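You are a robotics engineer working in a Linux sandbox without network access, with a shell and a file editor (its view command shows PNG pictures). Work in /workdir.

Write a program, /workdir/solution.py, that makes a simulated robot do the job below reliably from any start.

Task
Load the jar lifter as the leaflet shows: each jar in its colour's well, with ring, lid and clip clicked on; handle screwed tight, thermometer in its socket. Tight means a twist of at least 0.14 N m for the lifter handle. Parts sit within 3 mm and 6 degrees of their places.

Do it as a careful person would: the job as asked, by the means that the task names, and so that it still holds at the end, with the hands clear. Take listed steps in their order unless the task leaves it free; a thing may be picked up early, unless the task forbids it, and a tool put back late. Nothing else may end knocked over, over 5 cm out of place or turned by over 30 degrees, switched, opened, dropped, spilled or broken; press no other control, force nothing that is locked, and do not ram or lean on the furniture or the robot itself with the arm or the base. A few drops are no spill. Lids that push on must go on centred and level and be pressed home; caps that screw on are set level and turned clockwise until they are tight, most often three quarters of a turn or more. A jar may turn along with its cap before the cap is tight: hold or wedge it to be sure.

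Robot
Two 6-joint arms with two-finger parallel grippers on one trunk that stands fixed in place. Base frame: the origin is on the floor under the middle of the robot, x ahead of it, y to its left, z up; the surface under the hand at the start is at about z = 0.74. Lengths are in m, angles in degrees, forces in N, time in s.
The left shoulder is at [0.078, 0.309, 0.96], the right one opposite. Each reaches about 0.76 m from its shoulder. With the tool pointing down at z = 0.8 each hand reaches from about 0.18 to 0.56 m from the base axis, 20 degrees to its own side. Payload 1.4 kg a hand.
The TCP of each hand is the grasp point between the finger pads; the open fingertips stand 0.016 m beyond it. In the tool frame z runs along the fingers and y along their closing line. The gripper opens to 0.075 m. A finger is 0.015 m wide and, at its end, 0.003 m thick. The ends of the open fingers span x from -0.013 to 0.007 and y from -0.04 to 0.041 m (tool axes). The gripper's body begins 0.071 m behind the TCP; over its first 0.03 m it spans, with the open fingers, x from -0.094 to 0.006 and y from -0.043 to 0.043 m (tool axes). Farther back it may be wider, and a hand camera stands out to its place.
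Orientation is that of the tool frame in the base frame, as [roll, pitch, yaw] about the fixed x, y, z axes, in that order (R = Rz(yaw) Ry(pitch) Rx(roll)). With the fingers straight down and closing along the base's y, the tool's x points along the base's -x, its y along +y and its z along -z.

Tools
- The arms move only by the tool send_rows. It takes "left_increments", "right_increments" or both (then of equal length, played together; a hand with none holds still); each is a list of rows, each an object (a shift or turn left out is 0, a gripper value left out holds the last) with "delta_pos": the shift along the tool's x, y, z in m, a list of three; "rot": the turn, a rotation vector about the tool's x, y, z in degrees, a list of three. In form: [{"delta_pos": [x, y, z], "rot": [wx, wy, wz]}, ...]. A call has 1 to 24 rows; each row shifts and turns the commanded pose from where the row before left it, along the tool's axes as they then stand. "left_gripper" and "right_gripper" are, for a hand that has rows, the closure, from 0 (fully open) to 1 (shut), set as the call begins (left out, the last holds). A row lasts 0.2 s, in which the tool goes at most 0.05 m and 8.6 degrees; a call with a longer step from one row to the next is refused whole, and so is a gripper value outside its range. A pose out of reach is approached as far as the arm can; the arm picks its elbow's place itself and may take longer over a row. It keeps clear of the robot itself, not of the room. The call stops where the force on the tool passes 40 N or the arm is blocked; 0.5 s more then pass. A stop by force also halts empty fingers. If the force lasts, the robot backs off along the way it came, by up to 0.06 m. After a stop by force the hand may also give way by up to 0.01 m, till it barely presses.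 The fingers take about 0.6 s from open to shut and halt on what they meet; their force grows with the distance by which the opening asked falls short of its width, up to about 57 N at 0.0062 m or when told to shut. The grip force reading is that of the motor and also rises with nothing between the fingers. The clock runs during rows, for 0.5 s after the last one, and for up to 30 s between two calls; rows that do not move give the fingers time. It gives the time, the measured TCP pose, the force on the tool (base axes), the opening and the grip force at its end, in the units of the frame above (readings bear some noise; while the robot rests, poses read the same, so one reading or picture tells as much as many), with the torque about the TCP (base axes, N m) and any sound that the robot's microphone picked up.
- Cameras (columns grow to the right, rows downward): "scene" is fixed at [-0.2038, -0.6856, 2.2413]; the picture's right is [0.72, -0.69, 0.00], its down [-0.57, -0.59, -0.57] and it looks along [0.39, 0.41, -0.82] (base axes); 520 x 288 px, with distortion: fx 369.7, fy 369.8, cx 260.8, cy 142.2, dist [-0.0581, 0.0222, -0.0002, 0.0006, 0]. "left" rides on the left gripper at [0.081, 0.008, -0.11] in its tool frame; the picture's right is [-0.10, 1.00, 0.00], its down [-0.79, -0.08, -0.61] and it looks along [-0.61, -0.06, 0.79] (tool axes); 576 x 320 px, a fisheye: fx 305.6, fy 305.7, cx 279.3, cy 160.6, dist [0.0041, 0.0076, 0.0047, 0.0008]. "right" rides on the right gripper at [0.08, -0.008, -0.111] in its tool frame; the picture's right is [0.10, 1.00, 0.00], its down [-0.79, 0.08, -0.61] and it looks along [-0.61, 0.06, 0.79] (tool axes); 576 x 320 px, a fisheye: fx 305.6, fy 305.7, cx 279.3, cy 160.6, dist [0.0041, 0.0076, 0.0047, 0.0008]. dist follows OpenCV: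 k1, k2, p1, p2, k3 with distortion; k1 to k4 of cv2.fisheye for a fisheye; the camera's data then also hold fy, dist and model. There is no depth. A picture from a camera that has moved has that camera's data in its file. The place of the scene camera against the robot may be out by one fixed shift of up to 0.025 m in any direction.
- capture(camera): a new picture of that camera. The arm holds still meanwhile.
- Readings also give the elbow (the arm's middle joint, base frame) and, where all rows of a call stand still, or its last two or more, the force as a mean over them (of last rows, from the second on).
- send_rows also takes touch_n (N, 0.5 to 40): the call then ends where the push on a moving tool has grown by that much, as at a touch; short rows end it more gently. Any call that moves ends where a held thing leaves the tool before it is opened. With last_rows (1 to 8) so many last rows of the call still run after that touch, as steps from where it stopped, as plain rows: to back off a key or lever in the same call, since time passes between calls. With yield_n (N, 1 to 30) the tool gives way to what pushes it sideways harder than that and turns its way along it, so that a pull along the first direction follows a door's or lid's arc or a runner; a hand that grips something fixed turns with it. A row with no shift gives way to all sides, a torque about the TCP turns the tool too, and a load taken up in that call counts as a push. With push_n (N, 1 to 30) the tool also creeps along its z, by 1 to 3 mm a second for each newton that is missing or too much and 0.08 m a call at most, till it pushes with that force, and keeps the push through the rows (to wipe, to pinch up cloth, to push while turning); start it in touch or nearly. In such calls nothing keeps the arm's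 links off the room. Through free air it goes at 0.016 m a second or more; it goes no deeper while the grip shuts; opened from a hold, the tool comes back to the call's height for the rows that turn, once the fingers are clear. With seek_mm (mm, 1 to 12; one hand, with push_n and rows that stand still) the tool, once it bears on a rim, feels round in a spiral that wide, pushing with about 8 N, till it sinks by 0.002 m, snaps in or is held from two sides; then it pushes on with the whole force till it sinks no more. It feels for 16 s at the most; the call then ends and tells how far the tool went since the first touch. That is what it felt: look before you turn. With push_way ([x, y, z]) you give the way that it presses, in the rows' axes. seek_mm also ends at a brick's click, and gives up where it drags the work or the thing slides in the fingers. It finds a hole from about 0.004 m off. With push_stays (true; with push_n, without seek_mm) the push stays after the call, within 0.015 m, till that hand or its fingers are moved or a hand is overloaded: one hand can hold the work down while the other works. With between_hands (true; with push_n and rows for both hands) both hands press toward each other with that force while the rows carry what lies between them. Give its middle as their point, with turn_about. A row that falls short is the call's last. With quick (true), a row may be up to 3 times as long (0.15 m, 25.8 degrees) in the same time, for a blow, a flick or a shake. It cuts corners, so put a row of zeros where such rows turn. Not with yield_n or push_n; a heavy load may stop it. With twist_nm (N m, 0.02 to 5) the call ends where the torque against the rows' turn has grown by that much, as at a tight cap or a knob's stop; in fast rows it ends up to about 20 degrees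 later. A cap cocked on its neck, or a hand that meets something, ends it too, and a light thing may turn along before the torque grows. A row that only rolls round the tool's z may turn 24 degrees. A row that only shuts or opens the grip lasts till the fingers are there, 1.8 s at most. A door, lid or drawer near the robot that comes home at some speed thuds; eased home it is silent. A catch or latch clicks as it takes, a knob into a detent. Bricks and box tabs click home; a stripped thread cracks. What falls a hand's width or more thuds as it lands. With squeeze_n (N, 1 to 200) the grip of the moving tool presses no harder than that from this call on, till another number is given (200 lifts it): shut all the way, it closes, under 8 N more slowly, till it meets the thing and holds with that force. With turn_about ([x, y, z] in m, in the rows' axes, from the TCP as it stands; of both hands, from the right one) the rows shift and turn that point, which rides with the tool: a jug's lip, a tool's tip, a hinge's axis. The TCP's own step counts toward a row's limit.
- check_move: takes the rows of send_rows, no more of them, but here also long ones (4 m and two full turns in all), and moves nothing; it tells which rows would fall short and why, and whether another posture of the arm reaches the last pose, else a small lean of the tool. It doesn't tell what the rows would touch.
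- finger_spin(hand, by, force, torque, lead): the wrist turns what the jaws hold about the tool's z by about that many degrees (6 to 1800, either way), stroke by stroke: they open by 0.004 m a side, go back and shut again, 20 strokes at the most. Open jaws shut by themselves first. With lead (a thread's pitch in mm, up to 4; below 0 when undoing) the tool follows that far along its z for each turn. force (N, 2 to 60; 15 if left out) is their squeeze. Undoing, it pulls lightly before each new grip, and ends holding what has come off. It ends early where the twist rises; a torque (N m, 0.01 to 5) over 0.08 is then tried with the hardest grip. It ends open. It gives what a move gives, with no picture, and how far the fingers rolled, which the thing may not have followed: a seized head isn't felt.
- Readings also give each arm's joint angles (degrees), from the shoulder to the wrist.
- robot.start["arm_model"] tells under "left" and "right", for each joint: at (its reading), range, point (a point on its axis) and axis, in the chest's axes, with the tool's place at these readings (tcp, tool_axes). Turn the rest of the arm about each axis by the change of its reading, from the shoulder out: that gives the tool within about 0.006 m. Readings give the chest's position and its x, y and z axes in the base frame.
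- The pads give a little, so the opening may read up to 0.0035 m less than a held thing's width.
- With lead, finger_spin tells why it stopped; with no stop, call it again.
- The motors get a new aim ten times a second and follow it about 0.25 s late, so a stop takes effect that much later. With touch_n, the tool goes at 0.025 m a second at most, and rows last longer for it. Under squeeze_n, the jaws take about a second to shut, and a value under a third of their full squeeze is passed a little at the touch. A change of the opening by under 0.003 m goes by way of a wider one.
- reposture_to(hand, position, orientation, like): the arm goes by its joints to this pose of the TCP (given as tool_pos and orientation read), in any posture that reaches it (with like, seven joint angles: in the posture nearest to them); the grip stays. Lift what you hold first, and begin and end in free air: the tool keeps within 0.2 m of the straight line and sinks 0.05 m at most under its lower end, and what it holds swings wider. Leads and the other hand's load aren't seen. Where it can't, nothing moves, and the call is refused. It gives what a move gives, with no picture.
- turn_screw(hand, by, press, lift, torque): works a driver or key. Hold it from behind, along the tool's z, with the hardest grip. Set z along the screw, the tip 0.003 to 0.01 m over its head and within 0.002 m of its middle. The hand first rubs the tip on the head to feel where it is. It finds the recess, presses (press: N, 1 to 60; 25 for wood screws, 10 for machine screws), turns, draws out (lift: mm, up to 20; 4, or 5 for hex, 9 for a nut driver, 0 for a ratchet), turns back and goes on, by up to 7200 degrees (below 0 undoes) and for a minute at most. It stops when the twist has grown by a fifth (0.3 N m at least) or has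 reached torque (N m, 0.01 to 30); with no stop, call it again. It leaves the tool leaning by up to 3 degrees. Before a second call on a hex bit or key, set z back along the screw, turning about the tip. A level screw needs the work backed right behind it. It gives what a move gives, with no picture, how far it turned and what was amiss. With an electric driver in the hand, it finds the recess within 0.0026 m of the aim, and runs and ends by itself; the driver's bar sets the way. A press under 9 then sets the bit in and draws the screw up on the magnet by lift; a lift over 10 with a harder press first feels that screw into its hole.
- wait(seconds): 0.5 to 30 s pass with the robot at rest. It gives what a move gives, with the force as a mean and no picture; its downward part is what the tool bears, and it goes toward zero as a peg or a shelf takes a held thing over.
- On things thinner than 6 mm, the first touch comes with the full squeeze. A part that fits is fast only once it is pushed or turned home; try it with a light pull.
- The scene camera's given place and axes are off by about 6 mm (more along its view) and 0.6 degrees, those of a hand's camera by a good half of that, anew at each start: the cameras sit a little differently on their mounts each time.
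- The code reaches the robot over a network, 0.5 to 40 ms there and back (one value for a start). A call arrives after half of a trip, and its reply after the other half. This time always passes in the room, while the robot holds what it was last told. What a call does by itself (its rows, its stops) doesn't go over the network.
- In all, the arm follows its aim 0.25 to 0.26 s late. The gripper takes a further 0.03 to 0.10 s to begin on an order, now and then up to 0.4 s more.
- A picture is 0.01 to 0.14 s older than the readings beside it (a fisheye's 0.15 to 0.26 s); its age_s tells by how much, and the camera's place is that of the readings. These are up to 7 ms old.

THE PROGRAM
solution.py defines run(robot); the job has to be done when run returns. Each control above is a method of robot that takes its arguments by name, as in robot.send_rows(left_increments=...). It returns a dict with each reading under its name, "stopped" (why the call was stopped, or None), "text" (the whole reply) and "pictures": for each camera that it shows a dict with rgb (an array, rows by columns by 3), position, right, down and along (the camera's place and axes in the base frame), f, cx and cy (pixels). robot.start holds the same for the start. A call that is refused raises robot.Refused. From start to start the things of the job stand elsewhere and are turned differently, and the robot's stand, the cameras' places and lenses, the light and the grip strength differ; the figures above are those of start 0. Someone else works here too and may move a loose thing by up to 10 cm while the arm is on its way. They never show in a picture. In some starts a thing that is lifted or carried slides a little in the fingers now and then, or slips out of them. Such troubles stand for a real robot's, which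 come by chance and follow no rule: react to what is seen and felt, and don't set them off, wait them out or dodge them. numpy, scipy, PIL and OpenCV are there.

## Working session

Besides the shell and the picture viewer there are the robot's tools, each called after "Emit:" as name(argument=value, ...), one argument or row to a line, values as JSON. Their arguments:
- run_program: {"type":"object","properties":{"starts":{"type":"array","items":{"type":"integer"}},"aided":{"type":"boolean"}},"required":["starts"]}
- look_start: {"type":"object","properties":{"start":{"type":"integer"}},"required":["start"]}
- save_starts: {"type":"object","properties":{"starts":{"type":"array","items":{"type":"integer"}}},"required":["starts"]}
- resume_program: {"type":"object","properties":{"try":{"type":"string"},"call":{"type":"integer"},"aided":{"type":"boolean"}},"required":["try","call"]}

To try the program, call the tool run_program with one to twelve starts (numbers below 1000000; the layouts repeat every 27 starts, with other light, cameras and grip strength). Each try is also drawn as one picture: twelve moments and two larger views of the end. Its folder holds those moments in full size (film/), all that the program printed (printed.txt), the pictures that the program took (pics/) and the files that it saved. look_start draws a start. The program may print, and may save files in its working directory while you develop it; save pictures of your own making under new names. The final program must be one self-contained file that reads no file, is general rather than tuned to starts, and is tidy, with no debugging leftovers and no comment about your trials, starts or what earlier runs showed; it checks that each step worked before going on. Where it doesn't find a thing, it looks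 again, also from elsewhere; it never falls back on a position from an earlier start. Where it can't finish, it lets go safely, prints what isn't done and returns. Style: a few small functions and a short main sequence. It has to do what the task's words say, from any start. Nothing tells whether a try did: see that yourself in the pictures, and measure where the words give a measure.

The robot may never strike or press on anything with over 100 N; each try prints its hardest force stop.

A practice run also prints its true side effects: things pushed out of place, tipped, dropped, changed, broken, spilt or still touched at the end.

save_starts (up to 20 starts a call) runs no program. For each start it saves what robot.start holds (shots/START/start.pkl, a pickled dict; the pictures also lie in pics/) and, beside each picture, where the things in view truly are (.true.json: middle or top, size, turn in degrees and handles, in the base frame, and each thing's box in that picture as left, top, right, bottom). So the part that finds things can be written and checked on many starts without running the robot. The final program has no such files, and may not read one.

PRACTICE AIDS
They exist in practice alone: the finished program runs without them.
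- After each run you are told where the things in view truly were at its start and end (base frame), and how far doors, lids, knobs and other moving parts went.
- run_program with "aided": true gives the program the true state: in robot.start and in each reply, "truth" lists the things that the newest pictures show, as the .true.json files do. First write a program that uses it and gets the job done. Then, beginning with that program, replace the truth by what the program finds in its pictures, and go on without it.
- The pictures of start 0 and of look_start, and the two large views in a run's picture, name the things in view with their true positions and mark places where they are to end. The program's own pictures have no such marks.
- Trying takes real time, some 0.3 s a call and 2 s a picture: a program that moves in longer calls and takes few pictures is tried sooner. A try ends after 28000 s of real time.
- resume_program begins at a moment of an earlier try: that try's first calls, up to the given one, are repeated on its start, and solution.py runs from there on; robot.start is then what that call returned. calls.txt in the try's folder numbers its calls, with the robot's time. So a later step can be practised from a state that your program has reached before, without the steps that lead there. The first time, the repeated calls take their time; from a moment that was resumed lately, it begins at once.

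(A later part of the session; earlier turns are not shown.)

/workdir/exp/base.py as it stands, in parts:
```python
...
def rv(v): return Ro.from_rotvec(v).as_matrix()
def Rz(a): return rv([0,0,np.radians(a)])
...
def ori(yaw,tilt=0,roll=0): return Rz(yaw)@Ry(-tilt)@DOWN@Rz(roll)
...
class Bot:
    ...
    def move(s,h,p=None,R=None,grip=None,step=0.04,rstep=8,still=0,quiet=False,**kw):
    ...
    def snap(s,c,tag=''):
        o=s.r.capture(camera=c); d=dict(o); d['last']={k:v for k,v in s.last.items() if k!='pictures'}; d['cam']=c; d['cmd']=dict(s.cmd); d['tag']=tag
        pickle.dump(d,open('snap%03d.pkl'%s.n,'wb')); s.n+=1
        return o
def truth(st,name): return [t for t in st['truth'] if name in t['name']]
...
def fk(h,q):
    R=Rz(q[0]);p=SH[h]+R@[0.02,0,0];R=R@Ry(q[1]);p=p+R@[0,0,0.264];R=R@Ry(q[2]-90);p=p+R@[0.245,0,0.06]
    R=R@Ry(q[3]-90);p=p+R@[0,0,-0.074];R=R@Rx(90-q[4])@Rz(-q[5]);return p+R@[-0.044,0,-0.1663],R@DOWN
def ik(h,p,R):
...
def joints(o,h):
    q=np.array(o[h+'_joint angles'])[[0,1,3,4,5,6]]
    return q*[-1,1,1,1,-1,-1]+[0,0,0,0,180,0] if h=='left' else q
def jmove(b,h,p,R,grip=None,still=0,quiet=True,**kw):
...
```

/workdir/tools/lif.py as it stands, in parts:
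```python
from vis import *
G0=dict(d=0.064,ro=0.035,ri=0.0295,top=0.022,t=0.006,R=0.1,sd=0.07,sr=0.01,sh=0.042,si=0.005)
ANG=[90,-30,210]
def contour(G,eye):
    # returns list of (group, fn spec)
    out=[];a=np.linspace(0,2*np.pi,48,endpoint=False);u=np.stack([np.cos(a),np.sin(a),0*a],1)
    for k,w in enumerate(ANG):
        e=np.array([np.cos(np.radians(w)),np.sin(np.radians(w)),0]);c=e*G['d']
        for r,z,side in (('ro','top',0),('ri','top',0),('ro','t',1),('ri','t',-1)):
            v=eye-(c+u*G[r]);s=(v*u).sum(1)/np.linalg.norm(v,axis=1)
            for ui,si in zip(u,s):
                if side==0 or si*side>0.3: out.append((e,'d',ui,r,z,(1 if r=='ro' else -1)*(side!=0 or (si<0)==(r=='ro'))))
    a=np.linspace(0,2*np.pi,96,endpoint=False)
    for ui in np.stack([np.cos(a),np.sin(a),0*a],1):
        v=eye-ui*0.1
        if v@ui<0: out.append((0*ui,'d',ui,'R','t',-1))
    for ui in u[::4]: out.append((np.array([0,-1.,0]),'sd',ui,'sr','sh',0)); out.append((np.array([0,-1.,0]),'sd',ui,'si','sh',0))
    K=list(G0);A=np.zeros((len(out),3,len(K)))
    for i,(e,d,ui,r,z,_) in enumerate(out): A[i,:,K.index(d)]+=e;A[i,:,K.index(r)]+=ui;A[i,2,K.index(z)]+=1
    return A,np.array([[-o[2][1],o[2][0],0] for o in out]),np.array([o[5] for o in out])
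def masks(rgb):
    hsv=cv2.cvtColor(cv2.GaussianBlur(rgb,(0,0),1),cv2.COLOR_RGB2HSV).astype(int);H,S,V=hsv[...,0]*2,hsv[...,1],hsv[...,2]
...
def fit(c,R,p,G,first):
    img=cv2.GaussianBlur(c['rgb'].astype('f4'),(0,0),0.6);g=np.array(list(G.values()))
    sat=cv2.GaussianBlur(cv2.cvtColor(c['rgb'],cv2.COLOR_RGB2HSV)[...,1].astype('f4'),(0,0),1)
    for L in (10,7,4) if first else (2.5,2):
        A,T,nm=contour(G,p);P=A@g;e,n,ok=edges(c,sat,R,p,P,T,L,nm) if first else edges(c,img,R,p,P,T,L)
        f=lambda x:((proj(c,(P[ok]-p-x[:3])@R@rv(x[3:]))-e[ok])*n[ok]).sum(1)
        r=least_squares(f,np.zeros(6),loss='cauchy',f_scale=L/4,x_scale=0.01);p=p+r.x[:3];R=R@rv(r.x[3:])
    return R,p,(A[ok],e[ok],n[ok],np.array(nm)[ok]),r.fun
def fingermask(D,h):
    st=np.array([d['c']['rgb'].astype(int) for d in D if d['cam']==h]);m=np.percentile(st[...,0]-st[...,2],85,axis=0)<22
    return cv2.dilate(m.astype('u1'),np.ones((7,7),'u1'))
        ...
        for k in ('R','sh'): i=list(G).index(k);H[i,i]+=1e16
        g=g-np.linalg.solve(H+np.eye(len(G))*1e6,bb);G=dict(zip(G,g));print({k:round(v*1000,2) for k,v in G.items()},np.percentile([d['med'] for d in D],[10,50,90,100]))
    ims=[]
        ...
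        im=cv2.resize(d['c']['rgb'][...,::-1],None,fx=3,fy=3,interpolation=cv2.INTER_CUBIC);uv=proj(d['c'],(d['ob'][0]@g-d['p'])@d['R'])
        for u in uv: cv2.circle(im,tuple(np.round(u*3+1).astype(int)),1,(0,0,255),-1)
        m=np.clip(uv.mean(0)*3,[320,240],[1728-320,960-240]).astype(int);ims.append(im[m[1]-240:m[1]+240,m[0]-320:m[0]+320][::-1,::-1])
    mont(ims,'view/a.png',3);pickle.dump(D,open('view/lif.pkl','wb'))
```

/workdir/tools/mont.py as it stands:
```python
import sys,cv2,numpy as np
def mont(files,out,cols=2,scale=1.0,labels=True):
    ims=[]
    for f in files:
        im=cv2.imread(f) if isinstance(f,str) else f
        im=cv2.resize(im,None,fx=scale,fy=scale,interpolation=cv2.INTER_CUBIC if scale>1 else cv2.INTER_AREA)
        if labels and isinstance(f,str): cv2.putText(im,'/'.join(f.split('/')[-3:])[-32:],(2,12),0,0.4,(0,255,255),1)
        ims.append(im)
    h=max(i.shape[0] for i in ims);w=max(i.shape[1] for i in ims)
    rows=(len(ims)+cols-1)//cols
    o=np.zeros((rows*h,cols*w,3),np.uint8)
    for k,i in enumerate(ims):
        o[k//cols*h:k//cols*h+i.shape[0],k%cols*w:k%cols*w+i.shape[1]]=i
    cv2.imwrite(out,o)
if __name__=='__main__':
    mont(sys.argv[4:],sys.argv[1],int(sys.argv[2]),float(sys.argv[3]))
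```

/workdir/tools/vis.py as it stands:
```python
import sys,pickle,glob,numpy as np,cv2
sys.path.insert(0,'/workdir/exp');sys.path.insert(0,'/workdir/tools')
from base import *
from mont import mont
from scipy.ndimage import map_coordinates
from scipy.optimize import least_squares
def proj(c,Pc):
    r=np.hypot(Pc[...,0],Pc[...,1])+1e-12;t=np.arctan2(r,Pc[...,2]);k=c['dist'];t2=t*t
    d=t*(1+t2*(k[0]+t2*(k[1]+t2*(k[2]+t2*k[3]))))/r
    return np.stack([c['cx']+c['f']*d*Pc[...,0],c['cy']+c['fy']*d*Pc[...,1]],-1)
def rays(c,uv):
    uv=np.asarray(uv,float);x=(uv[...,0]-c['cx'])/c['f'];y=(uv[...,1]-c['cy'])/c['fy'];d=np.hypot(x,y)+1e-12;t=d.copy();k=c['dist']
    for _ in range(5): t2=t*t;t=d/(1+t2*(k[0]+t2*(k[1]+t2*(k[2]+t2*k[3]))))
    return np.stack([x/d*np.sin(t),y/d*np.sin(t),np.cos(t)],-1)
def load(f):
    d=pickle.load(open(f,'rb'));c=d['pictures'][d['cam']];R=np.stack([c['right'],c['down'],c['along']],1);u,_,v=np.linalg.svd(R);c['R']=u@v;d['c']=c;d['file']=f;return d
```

View /workdir/view/a.png

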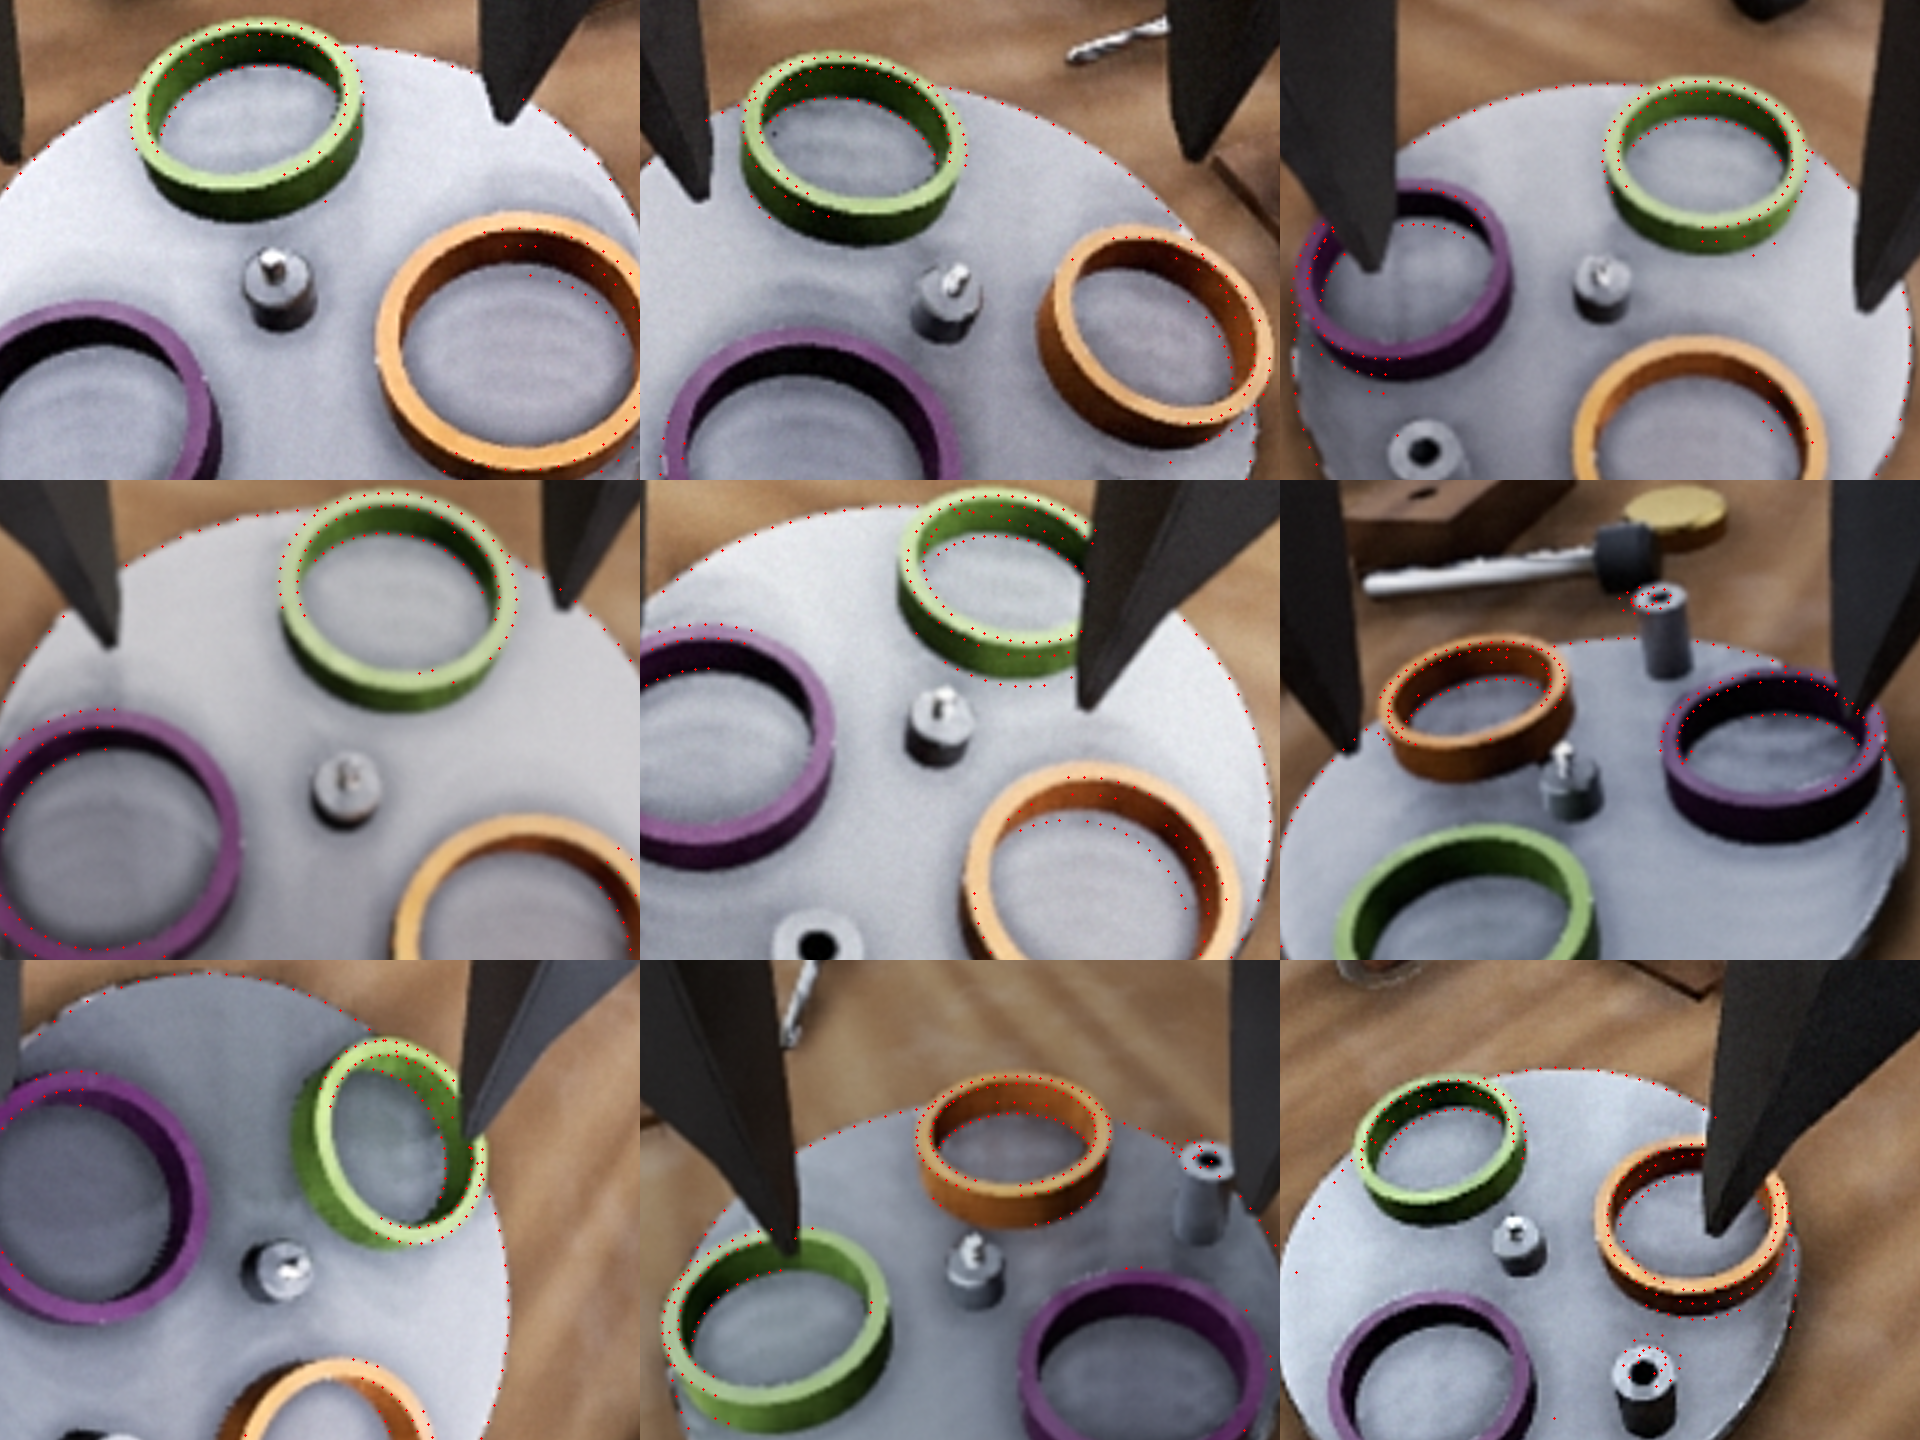

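```bash
cd /workdir; python3 - <<'E'
s=open('tools/lif.py').read()
s=s.replace("d=0.064,","d=0.064,wx=0.058,wy=0.026,")
s=s.replace("e=np.array([np.cos(np.radians(w)),np.sin(np.radians(w)),0]);c=e*G['d']","e=[{'d':[0,1,0]},{'wx':[1,0,0],'wy':[0,-1,0]},{'wx':[-1,0,0],'wy':[0,-1,0]}][k];c=sum(np.array(v)*G[n] for n,v in e.items())")
s=s.replace("(0*ui,'d'","({},'d'").replace("np.array([0,-1.,0]),'sd'","{'sd':[0,-1,0]},'sd'")
s=s.replace("in enumerate(out): A[i,:,K.index(d)]+=e;A[i,:,K.index(r)]+=ui;A[i,2,K.index(z)]+=1","in enumerate(out):\n        A[i,:,K.index(r)]+=ui;A[i,2,K.index(z)]+=1\n        for n,v in e.items(): A[i,:,K.index(n)]+=v")
s=s.replace("ANG=[90,-30,210]","ANG=[90,-24,204]").replace("np.percentile(st[...,0]-st[...,2],85,axis=0)<22","(np.percentile(st[...,0]-st[...,2],85,axis=0)<22)&(np.median(st[...,1],axis=0)<90)")
s=s.replace("D[::13]","D[::20]").replace("mont(ims,'view/a.png',3)","mont(ims,'view/a.png',3,0.8)").replace(",1,(0,0,255),-1)",",2,(0,0,255),-1)")
open('tools/lif.py','w').write(s)
E
time python3 tools/lif.py | sed 's/np.float64//g' | tr -d "'()"
```

```text
{d: 63.69, wx: 57.53, wy: 26.96, ro: 34.74, ri: 29.39, top: 21.17, t: 6.83, R: 100.0, sd: 70.0, sr: 10.0, sh: 42.0, si: 5.0} [0.8145 1.0027 1.3849 1.65  ]
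{d: 63.34, wx: 57.11, wy: 27.85, ro: 34.54, ri: 29.32, top: 20.46, t: 7.54, R: 100.0, sd: 70.0, sr: 10.0, sh: 42.0, si: 5.0} [0.7592 0.9909 1.4086 1.7821]
{d: 63.05, wx: 56.71, wy: 28.7, ro: 34.4, ri: 29.3, top: 19.76, t: 8.24, R: 100.0, sd: 70.0, sr: 10.0, sh: 42.0, si: 5.0} [0.7915 1.03   1.3299 1.5336]
{d: 62.92, wx: 56.65, wy: 29.07, ro: 34.42, ri: 29.38, top: 19.99, t: 8.18, R: 100.0, sd: 70.56, sr: 9.89, sh: 42.0, si: 4.96} [0.6383 0.7381 0.8382 0.9791]
{d: 62.84, wx: 56.6, wy: 29.39, ro: 34.44, ri: 29.45, top: 20.18, t: 8.14, R: 100.0, sd: 70.99, sr: 9.78, sh: 42.0, si: 4.9} [0.5887 0.7207 0.8384 0.9123]
{d: 62.77, wx: 56.54, wy: 29.67, ro: 34.45, ri: 29.51, top: 20.33, t: 8.02, R: 100.0, sd: 71.37, sr: 9.63, sh: 42.0, si: 4.8} [0.5817 0.7134 0.836  0.9431]
{d: 62.7, wx: 56.47, wy: 29.91, ro: 34.44, ri: 29.54, top: 20.51, t: 7.89, R: 100.0, sd: 71.68, sr: 9.49, sh: 42.0, si: 4.71} [0.5604 0.7286 0.8347 0.9323]
{d: 62.65, wx: 56.39, wy: 30.11, ro: 34.44, ri: 29.56, top: 20.75, t: 7.73, R: 100.0, sd: 71.95, sr: 9.34, sh: 42.0, si: 4.62} [0.5721 0.7307 0.8397 0.901 ]
{d: 62.62, wx: 56.31, wy: 30.27, ro: 34.43, ri: 29.55, top: 20.99, t: 7.48, R: 100.0, sd: 72.17, sr: 9.19, sh: 42.0, si: 4.53} [0.5322 0.7304 0.8634 0.9387]
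{d: 62.6, wx: 56.21, wy: 30.41, ro: 34.42, ri: 29.52, top: 21.25, t: 7.14, R: 100.0, sd: 72.34, sr: 9.11, sh: 42.0, si: 4.42} [0.5186 0.7206 0.8435 0.992 ]
{d: 62.65, wx: 56.08, wy: 30.54, ro: 34.44, ri: 29.46, top: 21.47, t: 6.71, R: 100.0, sd: 72.45, sr: 9.05, sh: 42.0, si: 4.31} [0.4672 0.6514 0.8131 0.9057]
{d: 62.73, wx: 55.91, wy: 30.7, ro: 34.47, ri: 29.4, top: 21.64, t: 6.38, R: 100.0, sd: 72.59, sr: 9.0, sh: 42.0, si: 4.24} [0.3884 0.5292 0.7396 0.8993]
real	1m16.734s
user	1m14.873s
sys	0m2.608s
```

```bash
cd /workdir; python3 - <<'E'
s=open('tools/lif.py').read()
s=s.replace("wx=0.058,wy=0.026,ro=0.035,ri=0.0295,top=0.022,t=0.006,R=0.1,sd=0.07,sr=0.01,sh=0.042,si=0.005","wx=0.0554,wy=0.032,ro=0.0345,ri=0.0293,top=0.022,t=0.004,R=0.1,sd=0.073,sr=0.009,sh=0.042,si=0.004")
s=s.replace("it<3)","it<1)").replace("g=g-np.linalg.solve","g=g-(it>0)*1.5*np.linalg.solve")
open('tools/lif.py','w').write(s)
E
time python3 tools/lif.py | sed 's/np.float64//g' | tr -d "'()" | sed -n '2p;5p;8p;12p'
```

```text
{d: 63.87, wx: 55.21, wy: 31.99, ro: 34.48, ri: 29.25, top: 22.16, t: 4.89, R: 100.0, sd: 73.29, sr: 8.94, sh: 42.0, si: 3.9} [0.4678 0.6726 0.8133 0.8945]
{d: 63.34, wx: 54.87, wy: 31.9, ro: 34.6, ri: 29.35, top: 22.68, t: 6.51, R: 100.0, sd: 73.74, sr: 8.85, sh: 42.0, si: 3.72} [0.2726 0.5566 0.7443 0.8538]
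{d: 63.13, wx: 54.78, wy: 31.83, ro: 34.7, ri: 29.41, top: 23.01, t: 7.11, R: 100.0, sd: 73.85, sr: 8.9, sh: 42.0, si: 3.7} [0.1888 0.4957 0.7209 0.8536]
{d: 63.11, wx: 54.77, wy: 31.81, ro: 34.72, ri: 29.41, top: 23.42, t: 7.56, R: 100.0, sd: 73.99, sr: 8.97, sh: 42.0, si: 3.84} [0.1781 0.4585 0.7135 0.7971]
real	1m5.682s
user	1m3.854s
sys	0m2.557s
```

View /workdir/view/a.png

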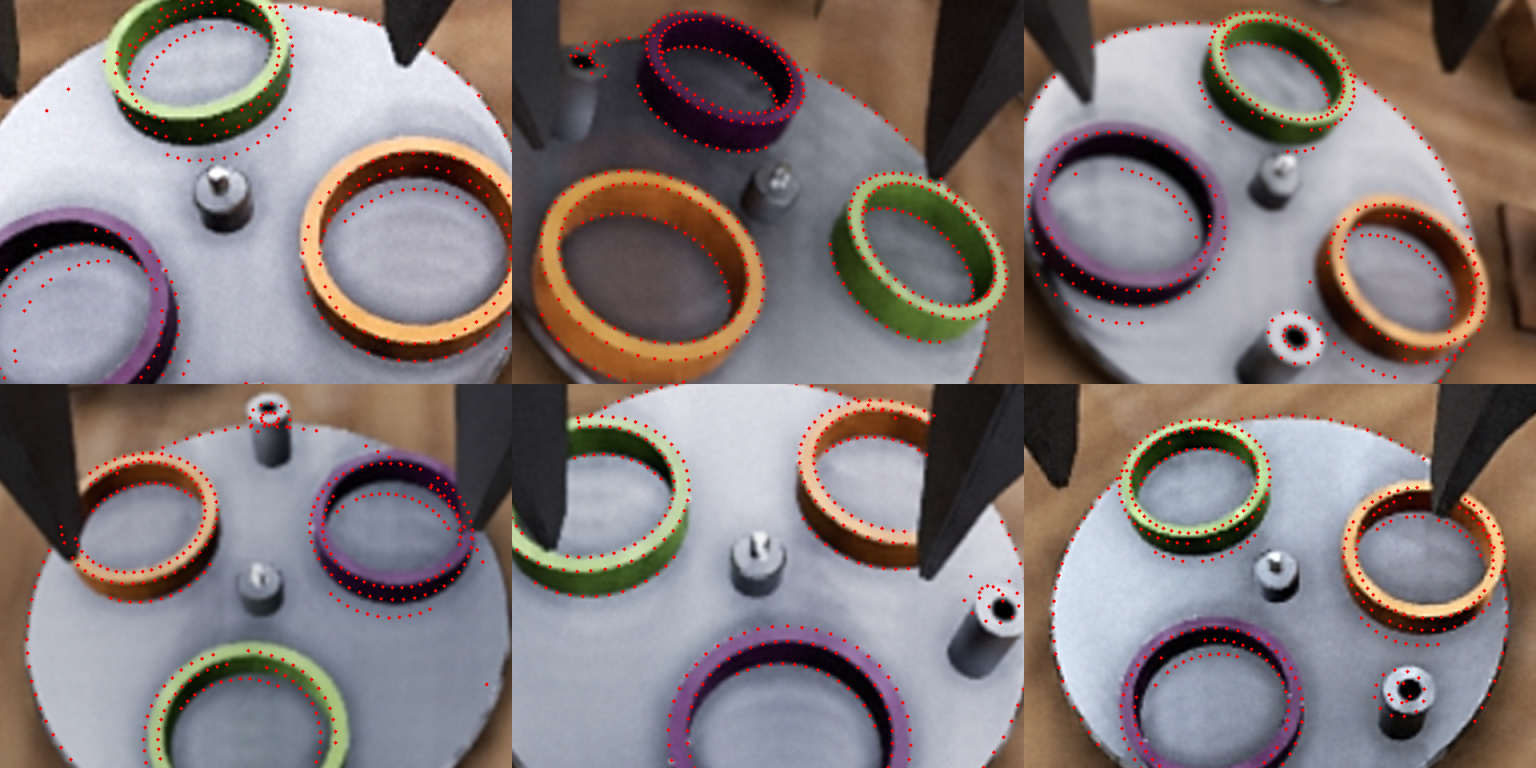

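```bash
cd /workdir; python3 - <<'E'
s=open('tools/lif.py').read()
s=s.replace("d=0.064,wx=0.0554,wy=0.032,ro=0.0345,ri=0.0293,top=0.022,t=0.004,R=0.1,sd=0.073","d=0.063,wx=0.0546,wy=0.0315,ro=0.0345,ri=0.0295,top=0.024,t=0.008,R=0.1,sd=0.074")
s=s.replace("sat=cv2.GaussianBlur(cv2.cvtColor(c['rgb'],cv2.COLOR_RGB2HSV)[...,1].astype('f4'),(0,0),1)","lg=np.log(img+8);a=lg[...,0]-lg[...,1];b=lg[...,2]-lg[...,1];sat=cv2.GaussianBlur(np.clip(np.maximum(a,-b),0.02,0.16)*1000,(0,0),1)")
s=s.replace("(10,7,4)","(10,7,5,3,3)")
open('tools/lif.py','w').write(s)
E
time python3 tools/lif.py | sed 's/np.float64//g' | tr -d "'()" | sed -n '1p;2p;5p;8p;12p'
```

```text
{d: 63.0, wx: 54.6, wy: 31.5, ro: 34.5, ri: 29.5, top: 24.0, t: 8.0, R: 100.0, sd: 74.0, sr: 9.0, sh: 42.0, si: 4.0} [0.3004 0.4206 0.5671 0.8649]
{d: 63.39, wx: 54.85, wy: 31.63, ro: 34.83, ri: 29.45, top: 24.11, t: 8.55, R: 100.0, sd: 74.38, sr: 8.95, sh: 42.0, si: 3.83} [0.1788 0.2166 0.2826 0.3657]
{d: 63.32, wx: 54.83, wy: 31.64, ro: 34.79, ri: 29.47, top: 24.44, t: 8.79, R: 100.0, sd: 74.62, sr: 8.68, sh: 42.0, si: 3.59} [0.1691 0.1858 0.2239 0.3025]
{d: 63.31, wx: 54.83, wy: 31.66, ro: 34.79, ri: 29.47, top: 24.46, t: 8.82, R: 100.0, sd: 74.74, sr: 8.42, sh: 42.0, si: 3.59} [0.167  0.1847 0.2296 0.3119]
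{d: 63.32, wx: 54.84, wy: 31.66, ro: 34.8, ri: 29.47, top: 24.5, t: 8.86, R: 100.0, sd: 74.8, sr: 8.21, sh: 42.0, si: 3.62} [0.169  0.1862 0.2222 0.3093]
real	1m2.869s
user	1m0.816s
sys	0m2.307s
```

```bash
cd /workdir; cat > tools/kin.py <<'E'
from vis import *
D=pickle.load(open('view/lif.pkl','rb'))
for d in D:
    h=d['cam'];L=d['last'];p=np.array(L[h+'_tool_pos']);R=Ro.from_euler('xyz',L[h+'_orientation'],degrees=True).as_matrix();c=d['c']
    d['mR']=R.T@c['R'];d['mp']=R.T@(c['position']-p);d['q0']=joints(L,h);d['key']=(d['file'].split('/')[1],h)
keys=sorted(set(d['key'] for d in D))
for k in keys:
    S=[d for d in D if d['key']==k];mR=Ro.from_matrix([d['mR'] for d in S]).mean().as_matrix();mp=np.mean([d['mp'] for d in S],0)
    for d in S:
        R=d['c']['R']@mR.T;p=d['c']['position']-R@mp;d['q']=ik(k[1],p,R);d['mR']=mR;d['mp']=mp
        Rt=d['Rl']@d['R']@mR.T;pt=d['pl']+d['Rl']@d['p']-Rt@mp;d['e']=np.r_[(pt-p)*1000,np.degrees(Ro.from_matrix(R.T@Rt).as_rotvec()),R.T@(pt-p)*1000]
    E=np.array([d['e'] for d in S]);print(k,np.round(E.mean(0),1),np.round(E.std(0),1))
for d in D[:14]: print(np.round(d['q'],0),np.round(d['e'],1))
pickle.dump([{k:d[k] for k in 'key q mR mp Rl pl R p e cam'.split()} for d in D],open('view/kin.pkl','wb'))
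E
python3 tools/kin.py
```

```text
('006_start14', 'left') [ 3.1  1.4 -7.1 -2.1  0.2  3.1  1.8  4.6  7.2] [3.7 2.1 2.2 0.6 1.7 1.  1.6 1.5 1.6]
('006_start14', 'right') [ 3.1 -7.2 -5.9  0.2  0.7  3.4 -1.1 -0.8  4.9] [3.8 2.4 2.  1.4 0.8 0.6 7.5 5.6 2.5]
('006_start2', 'left') [-5.2  4.8  5.3 -1.5  0.   2.1  8.1 -0.2 -7.3] [4.3 4.9 2.  0.6 1.5 0.7 1.3 1.2 1.7]
('006_start2', 'right') [-10.    8.9   7.8  -0.2  -3.4  -2.5   1.6   5.9  -8.5] [ 4.8  4.9  7.9  3.3  2.3  2.  11.8  6.2  7.9]
('006_start22', 'left') [-0.3 -0.4 -6.5  0.8 -0.3 -3.  -0.5 -2.1  6.5] [3.1 2.  2.  0.6 1.2 1.  2.  2.5 1.7]
('006_start22', 'right') [-5.6 -3.9 -0.6 -1.4 -0.3 -0.   5.9  0.6 -1. ] [2.3 2.  2.  0.5 1.  0.9 1.8 3.5 2.8]
('006_start5', 'left') [ 0.1 11.4  2.8 -0.   0.7 -4.4  7.2  5.6 -4.6] [3.  2.3 1.9 1.1 0.7 0.7 5.4 4.5 1.3]
('006_start5', 'right') [-7.4  2.   4.8 -1.2 -1.5  2.9  2.5  4.8 -6.2] [1.5 3.1 2.3 1.5 1.8 0.8 4.4 2.8 1.9]
[-40.  54.  51.  73.  80. -38.] [ 2.6  5.9 -6.3 -2.1 -1.7  1.9 -1.4  5.3  7.2]
[-45.  25.  87.  54.  78. -10.] [ 3.   2.4 -5.5 -2.6 -0.4  2.3  0.5  2.8  6.1]
[-45.  41.  61.  76.  81. -53.] [-0.   2.7 -7.5 -1.8 -2.8  3.9  0.8  2.1  7.6]
[-39.  20. 107.  30.  89.  23.] [ 2.2  2.  -6.2 -2.6  1.2  2.3  3.   1.8  6. ]
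[-36.  38.  69.  68.  89.  52.] [ 6.6 -1.3 -5.1 -2.3  1.1  2.4 -1.4  6.1  5.6]
[-28.  10. 120.  22. 103.  35.] [ 4.9  2.  -7.8 -1.7  2.4  3.8  3.9  4.4  7.3]
[-29.  18.  99.  45. 102.  34.] [ 5.7  2.1 -7.6 -2.9  0.3  3.3  2.3  5.9  7.4]
[-29.  43.  68.  65. 104.  87.] [ 6.4 -2.5 -6.1 -0.8  2.5  2.1  2.1  6.5  6.2]
[-40.  21. 100.  42.  84.  52.] [ 7.6  1.7 -4.8 -1.2  1.5  4.1  2.3  5.8  6.6]
[-34.  16. 113.  27.  94.  29.] [ 3.9  2.4 -5.6 -2.4  1.7  4.6  2.7  3.7  5.6]
[-41.  35.  74.  63.  84.  69.] [ 7.6 -0.8 -4.1 -1.4  1.9  2.1  1.6  6.6  5.4]
[-30.  54.  52.  71.  96. -53.] [ -5.6   1.7 -10.5  -2.2  -2.3   4.9   3.9   4.9  10.3]
[-27.  17. 112.  27. 103. -42.] [ -1.1  -1.1 -11.5  -2.5  -1.5   3.1   3.2   4.1  10.4]
[-27.  40.  75.  56. 106.  -8.] [ -0.3   1.8 -10.3  -2.6  -1.    2.9   2.1   4.5   9.2]
```

```bash
cd /workdir; cat > tools/kin2.py <<'E'
from vis import *
D=pickle.load(open('view/kin.pkl','rb'))
keys=sorted(set(d['key'] for d in D))
def grav(q):
    a2=np.radians(q[1]);a3=np.radians(q[1]+q[2]-13.8);a4=np.radians(q[1]+q[2]+q[3])
    t4=0.9*np.sin(a4);t3=t4+5.5*np.sin(a3);t2=t3+8.5*np.sin(a2);return np.array([0,t2,t3,t4,0.4*np.sin(np.radians(90-q[4])),0])
def res(x,S):
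    out=[];prev=None
    for d in S:
        q=d['q']+x[:6]+grav(d['q'])*np.r_[0,x[12:16],0]*0.1
        if prev is not None: q=q-np.sign(d['q']-prev)*x[23:29]
        prev=d['q']
        p,R=fk(d['cam'],q);Rc=R@d['mR']@rv(np.radians(x[9:12]));pc=p+R@(d['mp']+x[6:9]/1000)
        Rl=rv(np.radians(x[19:22]))@d['Rl'];pl=d['pl']+x[16:19]/1000
        out.append(np.r_[(Rc.T@(pl-pc)+d['R'].T@d['p']*(1+x[22]/100))*1000,np.degrees(Ro.from_matrix(Rc.T@Rl@d['R']).as_rotvec())*3])
    return np.array(out)
base=dict(off=3,mp=3,mr=0.4,sag=1e-3,lp=0.4,lt=1e-3,ly=0.4,sc=2,bl=1e-3)
for name,ch in [('off',{}),('sag',dict(sag=3)),('sag+mr',dict(sag=3,mr=3)),('sag+base',dict(sag=3,lp=5,lt=1)),('sag+bl',dict(sag=3,bl=0.5))]:
    P={**base,**ch};sig=np.r_[[P['off']]*6,[P['mp']]*3,[P['mr']]*3,[P['sag']]*2,[P['sag']*4]*2,[P['lp']]*3,P['lt'],P['lt'],P['ly'],P['sc'],[P['bl']]*6]
    print(name)
    for k in keys:
        S=[d for d in D if d['key']==k]
        r=least_squares(lambda x:np.r_[res(x,S).ravel()/0.7,x/sig],np.zeros(29),x_scale=sig)
        print(' ',np.round(res(r.x,S).std(0),1),np.round(r.x,1) if name in('sag+bl',) else '')
E
python3 tools/kin2.py
```

```text
off
  [2.  1.9 0.9 1.6 2.1 2.3] 
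  [0.9 1.5 1.  0.9 1.  1.8] 
  [1.6 1.6 1.1 1.4 1.8 1.7] 
  [3.3 9.1 3.8 4.4 3.6 3.9] 
  [1.7 1.9 1.3 2.  2.6 2.2] 
  [1.  1.4 1.2 1.  2.  2.1] 
  [2.  1.7 1.  1.5 1.6 2.1] 
  [1.7 1.1 1.  0.9 1.8 1.5] 
sag
  [1.7 1.3 0.8 1.2 1.8 2.5] 
  [0.7 1.4 0.9 0.8 1.2 1.7] 
  [1.5 1.2 1.  1.  1.6 1.8] 
  [2.1 7.6 3.  4.3 3.3 4.4] 
  [1.6 1.7 1.3 1.7 2.4 2.2] 
  [0.9 1.1 1.2 0.9 1.7 2.2] 
  [1.6 1.2 0.9 1.1 1.3 2. ] 
  [0.9 0.8 0.7 1.1 1.3 1.7] 
sag+mr
  [1.7 1.3 0.8 1.2 1.8 2.5] 
  [0.7 1.3 0.9 0.8 1.2 1.7] 
  [1.5 1.2 1.  1.  1.6 1.8] 
  [2.1 7.6 3.  4.3 3.3 4.4] 
  [1.6 1.6 1.3 1.7 2.4 2.2] 
  [0.9 1.1 1.2 0.9 1.7 2.2] 
  [1.6 1.2 0.9 1.1 1.3 2. ] 
  [0.9 0.8 0.7 1.1 1.3 1.7] 
sag+base
  [1.6 1.4 0.8 1.1 1.7 2.5] 
  [0.8 1.4 0.9 0.7 1.2 1.6] 
  [1.4 1.3 1.  1.  1.5 1.8] 
  [2.1 7.4 2.7 4.1 3.4 4.2] 
  [1.5 1.6 1.2 1.6 2.2 2.4] 
  [1.  1.1 1.2 0.8 1.7 2.2] 
  [1.5 1.3 0.9 1.  1.5 1.9] 
  [0.6 0.6 0.9 0.7 1.2 1.6] 
sag+bl
  [1.2 1.1 0.9 0.9 1.1 1.3] [-0.9  0.8  2.4 -0.3 -2.4  3.2  3.7  1.6  3.8 -0.2  0.3  0.2 -0.2 -5.2  2.9  2.   0.2 -0.   0.  -0.   0.  -0.9  0.5  0.2  0.1  0.   0.3  0.2  0.9]
  [0.7 1.1 0.8 0.8 0.8 0.7] [-1.1  1.6 -2.3  0.9  0.1  2.7 -4.3  2.1  2.4 -0.4 -0.1 -0.1 -0.3  3.4  9.7  3.6 -0.1 -0.   0.   0.   0.  -0.3 -1.4  0.1  0.1  0.   0.1  0.   0.6]
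  [0.6 0.6 0.9 0.6 0.9 0.7] [-0.9  0.1  2.4 -0.5 -2.3  1.1  6.6 -1.4 -4.5 -0.2 -0.   0.1  0.1 -4.  -1.9 14.1  0.1 -0.1 -0.   0.   0.   0.1 -1.5  0.2  0.2  0.2  0.5  0.2  0.7]
  [2.8 6.4 2.3 3.6 2.1 1.9] [  1.2  -3.  -14.7  -7.6  -0.4  -2.  -10.6   0.9  25.1  -0.1   0.4   0.2  -1.1  40.7 -54.5  22.1   0.5   0.3  -0.1   0.    0.    0.6 -12.3   0.2   0.5   0.2   0.7   0.3   1.5]
  [1.1 0.8 1.2 1.  1.1 1.1] [  0.8  -1.1   4.1  -0.5   1.4  -2.6  -0.3  -0.7  -0.2  -0.3   0.1   0.    1.   -5.5 -11.8  24.9   0.4  -0.4   0.    0.    0.    0.4   1.5   0.2   0.7   0.9   1.    0.    0.9]
  [0.7 1.  1.  0.8 0.9 1.1] [-0.5 -2.4  1.9 -1.1 -1.6 -0.6  4.1 -1.1 -0.5 -0.2  0.3  0.3  1.6 -0.6  9.8 22.2  0.4  0.3  0.1 -0.   0.   0.2 -0.3  0.   0.2  0.2  0.2  0.   0.8]
  [1.5 1.  1.  0.8 0.9 0.9] [ 1.1  1.4  1.3  0.7  0.3 -3.4  1.1  4.7 -4.1 -0.4  0.6  0.1 -0.9 -2.2 10.6  3.3 -0.2  0.1 -0.1 -0.  -0.   0.4 -1.2  0.3  0.1  0.2  0.2  0.3  0.6]
  [0.9 0.7 0.5 0.9 1.  0.8] [ 0.4 -3.6  3.9 -2.9 -1.3  3.2  2.  -2.3 -1.2 -0.2  0.3  0.4  1.6 -1.9 -6.4 30.1  0.6  0.7  0.2 -0.   0.  -0.3 -0.9  0.1  0.1  0.   0.1  0.1  0.6]
```

```bash
cd /workdir
cat > exp/e4.py <<'E'
OFF={'left':np.array([-0.9,0.8,2.4,-0.3,-2.4,3.2]),'right':np.array([-1.1,1.6,-2.3,0.9,0.1,2.7])}
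SAG={'left':np.array([0,-0.2,-5.2,2.9,2,0]),'right':np.array([0,-0.3,3.4,9.7,3.6,0])}
def grav(q):
    a2=np.radians(q[1]);a3=np.radians(q[1]+q[2]-13.8);a4=np.radians(q[1]+q[2]+q[3])
    t4=0.9*np.sin(a4);t3=t4+5.5*np.sin(a3);t2=t3+8.5*np.sin(a2);return np.array([0,t2,t3,t4,0.4*np.sin(np.radians(90-q[4])),0])
def cor(h,p,R):
    q=ik(h,np.array(p),R);return fk(h,q-OFF[h]-grav(q)*SAG[h]*0.1)
def tr(b,name): print('   ',[(t['centre'],t['yaw'],t['tilt']) for t in truth(b.last,name)],[l for l in b.last['text'].split('\n') if not l.startswith(('left','right','chest','time'))])
def run(robot):
    b=Bot(robot);h='left'
    jmove(b,'right',[0.2,-0.5,1.0],ori(-55))
    t=truth(robot.start,'jar lifter')[0];L=np.array(t['centre'][:2]+[0.74]);S=L+Rz(t['yaw'])@[0,-0.0744,0.036]
    R=ori(-30,0)
    jmove(b,h,*cor(h,S+[0,0,0.06],R),grip=0.45,still=2);b.snap(h)
    b.move(h,*cor(h,S,R),touch_n=10);b.snap(h);tr(b,'jar lifter')
    b.move(h,grip=1,still=3);tr(b,'jar lifter')
    for i in range(1,4): b.move(h,*cor(h,S+[-0.025*i,0.01*i,0],R),step=0.005);tr(b,'jar lifter')
    b.move(h,*cor(h,S+[-0.06,0.08,0],ori(-75)),step=0.005,rstep=4);tr(b,'jar lifter')
    b.move(h,*cor(h,S+[-0.06,0.08,0.03],ori(-75)),step=0.005,still=3);tr(b,'jar lifter')
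    b.move(h,*cor(h,S+[-0.06,0.08,0.0],ori(-75)),step=0.005,still=3);tr(b,'jar lifter')
    b.move(h,grip=0.4,still=3);b.move(h,b.cmd[h][0]+[0,0,0.1]);b.snap(h);b.move(h);tr(b,'jar lifter')
    jmove(b,h,[0.25,0.35,1.0],ori(10))
    h='right'
    jmove(b,h,[0.55,-0.25,0.92],ori(10,25),grip=1);o=b.snap(h);print([(t['name'],t['centre'],t['size'],t['yaw']) for t in o['truth'] if not t['name'].startswith(('bottl','rubber','spring','jar'))])
    jmove(b,h,[0.65,-0.25,0.88],ori(10,40),grip=1);o=b.snap(h);print([(t['name'],t['centre'],t['size'],t['yaw']) for t in o['truth'] if not t['name'].startswith(('bottl','rubber','spring','jar'))])
    # press and drag the far lid
    R=ori(0,48,-60);P=np.array([0.719,-0.304,0.755])-R[:,2]*0.016
    jmove(b,h,*cor(h,P+[0,0,0.04],R),still=2);b.snap(h)
    b.move(h,*cor(h,P+[0,0,-0.015],R),step=0.005);b.snap(h);tr(b,'lid')
    for i in range(1,4): b.move(h,*cor(h,P+[-0.02*i,-0.003*i,-0.015],R),step=0.005);b.snap(h);tr(b,'lid')
    b.move(h,b.cmd[h][0]+[-0.05,0,0.1]);b.snap(h)
E
cat exp/base.py exp/e4.py > solution.py
```

```text
(no output)
```

Emit:
run_program(
  starts=[14],
  aided=true,
)

```text
start 14: the program ran to its end; ended at 44 s after 33 calls; force stops 0; side effects: none; picture: runs/007_start14/film.png
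truly, at the start (base frame, m): jar lifter middle [0.446, 0.011, 0.761], turned -92.0 degrees; bottled plum jar middle [0.595, 0.316, 0.781], turned -178.0 degrees; rubber ring middle [0.435, -0.169, 0.762], turned -90.0 degrees; bottling lid middle [0.719, -0.304, 0.747], turned -32.0 degrees; bottled apricot jar middle [0.303, 0.251, 0.781], turned -95.0 degrees; rubber ring middle [0.435, -0.255, 0.762], turned -90.0 degrees; bottling lid middle [0.275, -0.081, 0.747], turned 61.0 degrees; bottled gooseberry jar middle [0.623, 0.211, 0.781], turned -29.0 degrees; rubber ring middle [0.435, -0.341, 0.762], turned -90.0 degrees; bottling lid middle [0.57, -0.362, 0.747], turned -63.0 degrees; bottling thermometer middle [0.537, -0.169, 0.752], turned 0.0 degrees; spring clip middle [0.676, -0.083, 0.759], turned 33.0 degrees; spring clip middle [0.43, 0.189, 0.759], turned 0.0 degrees; spring clip middle [0.494, 0.436, 0.759], turned -180.0 degrees; lifter handle middle [0.669, 0.008, 0.758], turned -116.0 degrees; ring board middle [0.435, -0.255, 0.752], turned -90.0 degrees
truly, at the end (base frame, m): jar lifter middle [0.408, 0.037, 0.761], turned -118.0 degrees; bottled plum jar middle [0.595, 0.316, 0.781], turned -178.0 degrees; rubber ring middle [0.435, -0.169, 0.762], turned -90.0 degrees; bottling lid middle [0.72, -0.304, 0.747], turned -31.0 degrees; bottled apricot jar middle [0.303, 0.251, 0.781], turned -95.0 degrees; rubber ring middle [0.435, -0.255, 0.762], turned -90.0 degrees; bottling lid middle [0.275, -0.081, 0.747], turned 61.0 degrees; bottled gooseberry jar middle [0.623, 0.211, 0.781], turned -29.0 degrees; rubber ring middle [0.435, -0.341, 0.762], turned -90.0 degrees; bottling lid middle [0.57, -0.362, 0.747], turned -63.0 degrees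; bottling thermometer middle [0.537, -0.169, 0.752], turned 0.0 degrees; spring clip middle [0.676, -0.083, 0.759], turned 33.0 degrees; spring clip middle [0.43, 0.189, 0.759], turned 0.0 degrees; spring clip middle [0.494, 0.436, 0.759], turned -180.0 degrees; lifter handle middle [0.669, 0.008, 0.758], turned -116.0 degrees; drilled block middle [0.623, -0.199, 0.759], turned -91.0 degrees
 -11.6   0.5] F [7.3, -2.2, 1.6] T [0.02, 0.0, -0.05] op 0.0 33.7  
    [([0.426, 0.015, 0.761], -97.0, 0)] []
 t17.8 l [0.3384 0.0474 0.7867] err [ 29.  -42.8   7.4] [-8.7 -6.4 -0.7] F [2.9, -6.3, 1.7] T [-0.06, 0.01, -0.04] op 0.0 33.1  
    [([0.413, 0.03, 0.761], -112.0, 0)] []
 t20.1 l [0.3138 0.0815 0.8044] err [ 5.6 -9.8 -4.5] [-1.9 -1.5 -0.6] F [0.6, -1.2, 0.8] T [-0.07, 0.01, -0.01] op 0.0 33.4  
    [([0.407, 0.037, 0.761], -117.0, 0)] []
 t22.4 l [0.3152 0.0809 0.7822] err [ 5.8 -9.3  2.9] [-1.9 -1.8 -0.5] F [0.1, 0.4, 0.4] T [0.0, 0.04, -0.04] op 0.0 33.2  
    [([0.407, 0.037, 0.761], -117.0, 0)] []
 t24.0 l [0.2966 0.0768 0.784 ] err [-12.8 -13.4   4.7] [-2.9  2.3 -0.9] F [-4.5, -3.7, 6.1] T [0.0, -0.14, -0.15] op 0.0449 0.1  
 t25.1 l [0.3074 0.0889 0.8718] err [-2.  -1.3 -7.5] [-1.1 -0.4  0.2] F [-0.8, 1.3, -0.9] T [-0.03, 0.01, 0.0] op 0.0453 0.0  
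 t25.9 l [0.3073 0.0888 0.8719] err [-2.1 -1.4 -7.4] [-1.1 -0.4  0.2] F [-0.2, 0.3, -1.3] T [-0.04, 0.03, -0.02] op 0.0453 0.2  
    [([0.408, 0.037, 0.761], -118.0, 0)] []
[('lifter handle', [0.669, 0.008, 0.758], [0.032, 0.032, 0.146], -116.0), ('drilled block', [0.625, -0.2, 0.759], [0.13, 0.07, 0.038], -90.0)]
[('lifter handle', [0.669, 0.008, 0.758], [0.032, 0.032, 0.146], -116.0), ('drilled block', [0.625, -0.2, 0.759], [0.13, 0.07, 0.038], -90.0), ('ring board', [0.435, -0.255, 0.752], [0.25, 0.072, 0.024], -90.0)]
 t38.0 r [ 0.7197 -0.2924  0.7774] err [ 4.9 -0.7 10.8] [ 0.8 -1.2 -0.4] F [0.0, 0.4, 0.9] T [-0.02, 0.01, -0.03] op 0.0 43.0  
    [([0.719, -0.304, 0.747], -32.0, 0), ([0.275, -0.081, 0.747], 61.0, 0), ([0.57, -0.362, 0.747], -63.0, 0)] []
 t39.6 r [ 0.7075 -0.2951  0.7774] err [13.2  0.1 11.5] [ 0.5 -3.5 -0.4] F [3.2, 0.8, 2.3] T [-0.01, 0.05, -0.02] op 0.0 42.9  
    [([0.719, -0.304, 0.747], -32.0, 0), ([0.275, -0.081, 0.747], 61.0, 0), ([0.57, -0.362, 0.747], -63.0, 0)] []
 t41.2 r [ 0.6826 -0.2981  0.7722] err [8.8 0.5 7. ] [ 0.3 -2.4 -0.4] F [1.2, 0.6, -1.2] T [0.03, -0.05, -0.03] op 0.0 42.7  
    [([0.72, -0.304, 0.747], -31.0, 0), ([0.275, -0.081, 0.747], 61.0, 0), ([0.57, -0.362, 0.747], -63.0, 0)] []
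 t42.8 r [ 0.6594 -0.3007  0.7635] err [ 6.2  1.4 -1. ] [ 0.2 -1.3 -0.6] F [3.6, -1.5, -0.6] T [0.1, 0.03, -0.04] op 0.0 43.0  
    [([0.72, -0.304, 0.747], -31.0, 0), ([0.275, -0.081, 0.747], 61.0, 0), ([0.57, -0.362, 0.747], -63.0, 0)] []
 t44.0 r [ 0.6046 -0.3042  0.8573] err [ 1.4 -2.1 -7.2] [ 0.1 -0.1 -0.5] F [2.0, 0.5, -0.7] T [-0.01, -0.09, -0.01] op 0.0 42.5
```

```bash
cd /workdir; R=$(ls -dt runs/* | head -1); head -12 $R/printed.txt; cat > tools/pics.py <<'E'
import sys,glob,os; sys.path.insert(0,'/workdir/tools')
from mont import mont
import cv2,numpy as np
R=sys.argv[1];F=sorted(glob.glob(R+'/pics/*.png'),key=lambda f:int(os.path.basename(f).split('_')[0]))[3:]
sel=eval('np.array(F)[%s]'%sys.argv[2]) if len(sys.argv)>2 else F
ims=[]
for f in sel:
    im=cv2.imread(f)
    if 'scene' not in f: im=im[::-1,::-1].copy()
    cv2.putText(im,os.path.basename(f)[:-4],(2,14),0,0.5,(0,255,255),1);ims.append(im)
mont(ims,'/workdir/view/a.png',int(sys.argv[3]) if len(sys.argv)>3 else 3,float(sys.argv[4]) if len(sys.argv)>4 else 1.0)
E
python3 tools/pics.py $R '[0,1,4,6,7,9]' 3 0.9
```

```text
 t8.3 l [0.3718 0.0099 0.7846] err [ 2.  -1.7  4.6] [-0.  -0.6 -0.4] F [0.1, 0.2, 1.4] T [0.02, -0.02, -0.02] op 0.0409 0.0  
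    [([0.446, 0.011, 0.761], -92.0, 0)] []
 t9.6 l [0.3768 0.0064 0.781 ] err [ 7.  -5.2  1. ] [-1.2 -1.8 -0.1] F [0.3, -0.3, 0.5] T [-0.01, -0.01, 0.01] op 0.0 32.7 stopped in row 3 (left hand): the held thing left the tool; the commanded pose is now the measured one 
    [([0.444, 0.012, 0.761], -93.0, 0)] ['stopped in row 3 (left hand): the held thing left the tool; the commanded pose is now the measured one']
 t11.3 l [0.3741 0.0062 0.7789] err [ 29.1 -14.7  -1.4] [-3.8 -5.6  0.1] F [5.3, -1.9, -0.5] T [-0.01, 0.04, -0.05] op 0.0 33.3  
    [([0.443, 0.012, 0.761], -93.0, 0)] []
 t13.1 l [0.3668 0.0085 0.7826] err [ 46.5 -21.7   2.1] [-5.1 -9.1  0.4] F [5.8, -2.3, -0.3] T [-0.05, 0.05, -0.03] op 0.0 33.7  
    [([0.438, 0.013, 0.761], -95.0, 0)] []
 t14.8 l [0.3509 0.0111 0.7881] err [ 55.4 -28.2   7.4] [ -6.6 -11.6   0.5] F [7.3, -2.2, 1.6] T [0.02, 0.0, -0.05] op 0.0 33.7  
    [([0.426, 0.015, 0.761], -97.0, 0)] []
 t17.8 l [0.3384 0.0474 0.7867] err [ 29.  -42.8   7.4] [-8.7 -6.4 -0.7] F [2.9, -6.3, 1.7] T [-0.06, 0.01, -0.04] op 0.0 33.1  
    [([0.413, 0.03, 0.761], -112.0, 0)] []
```

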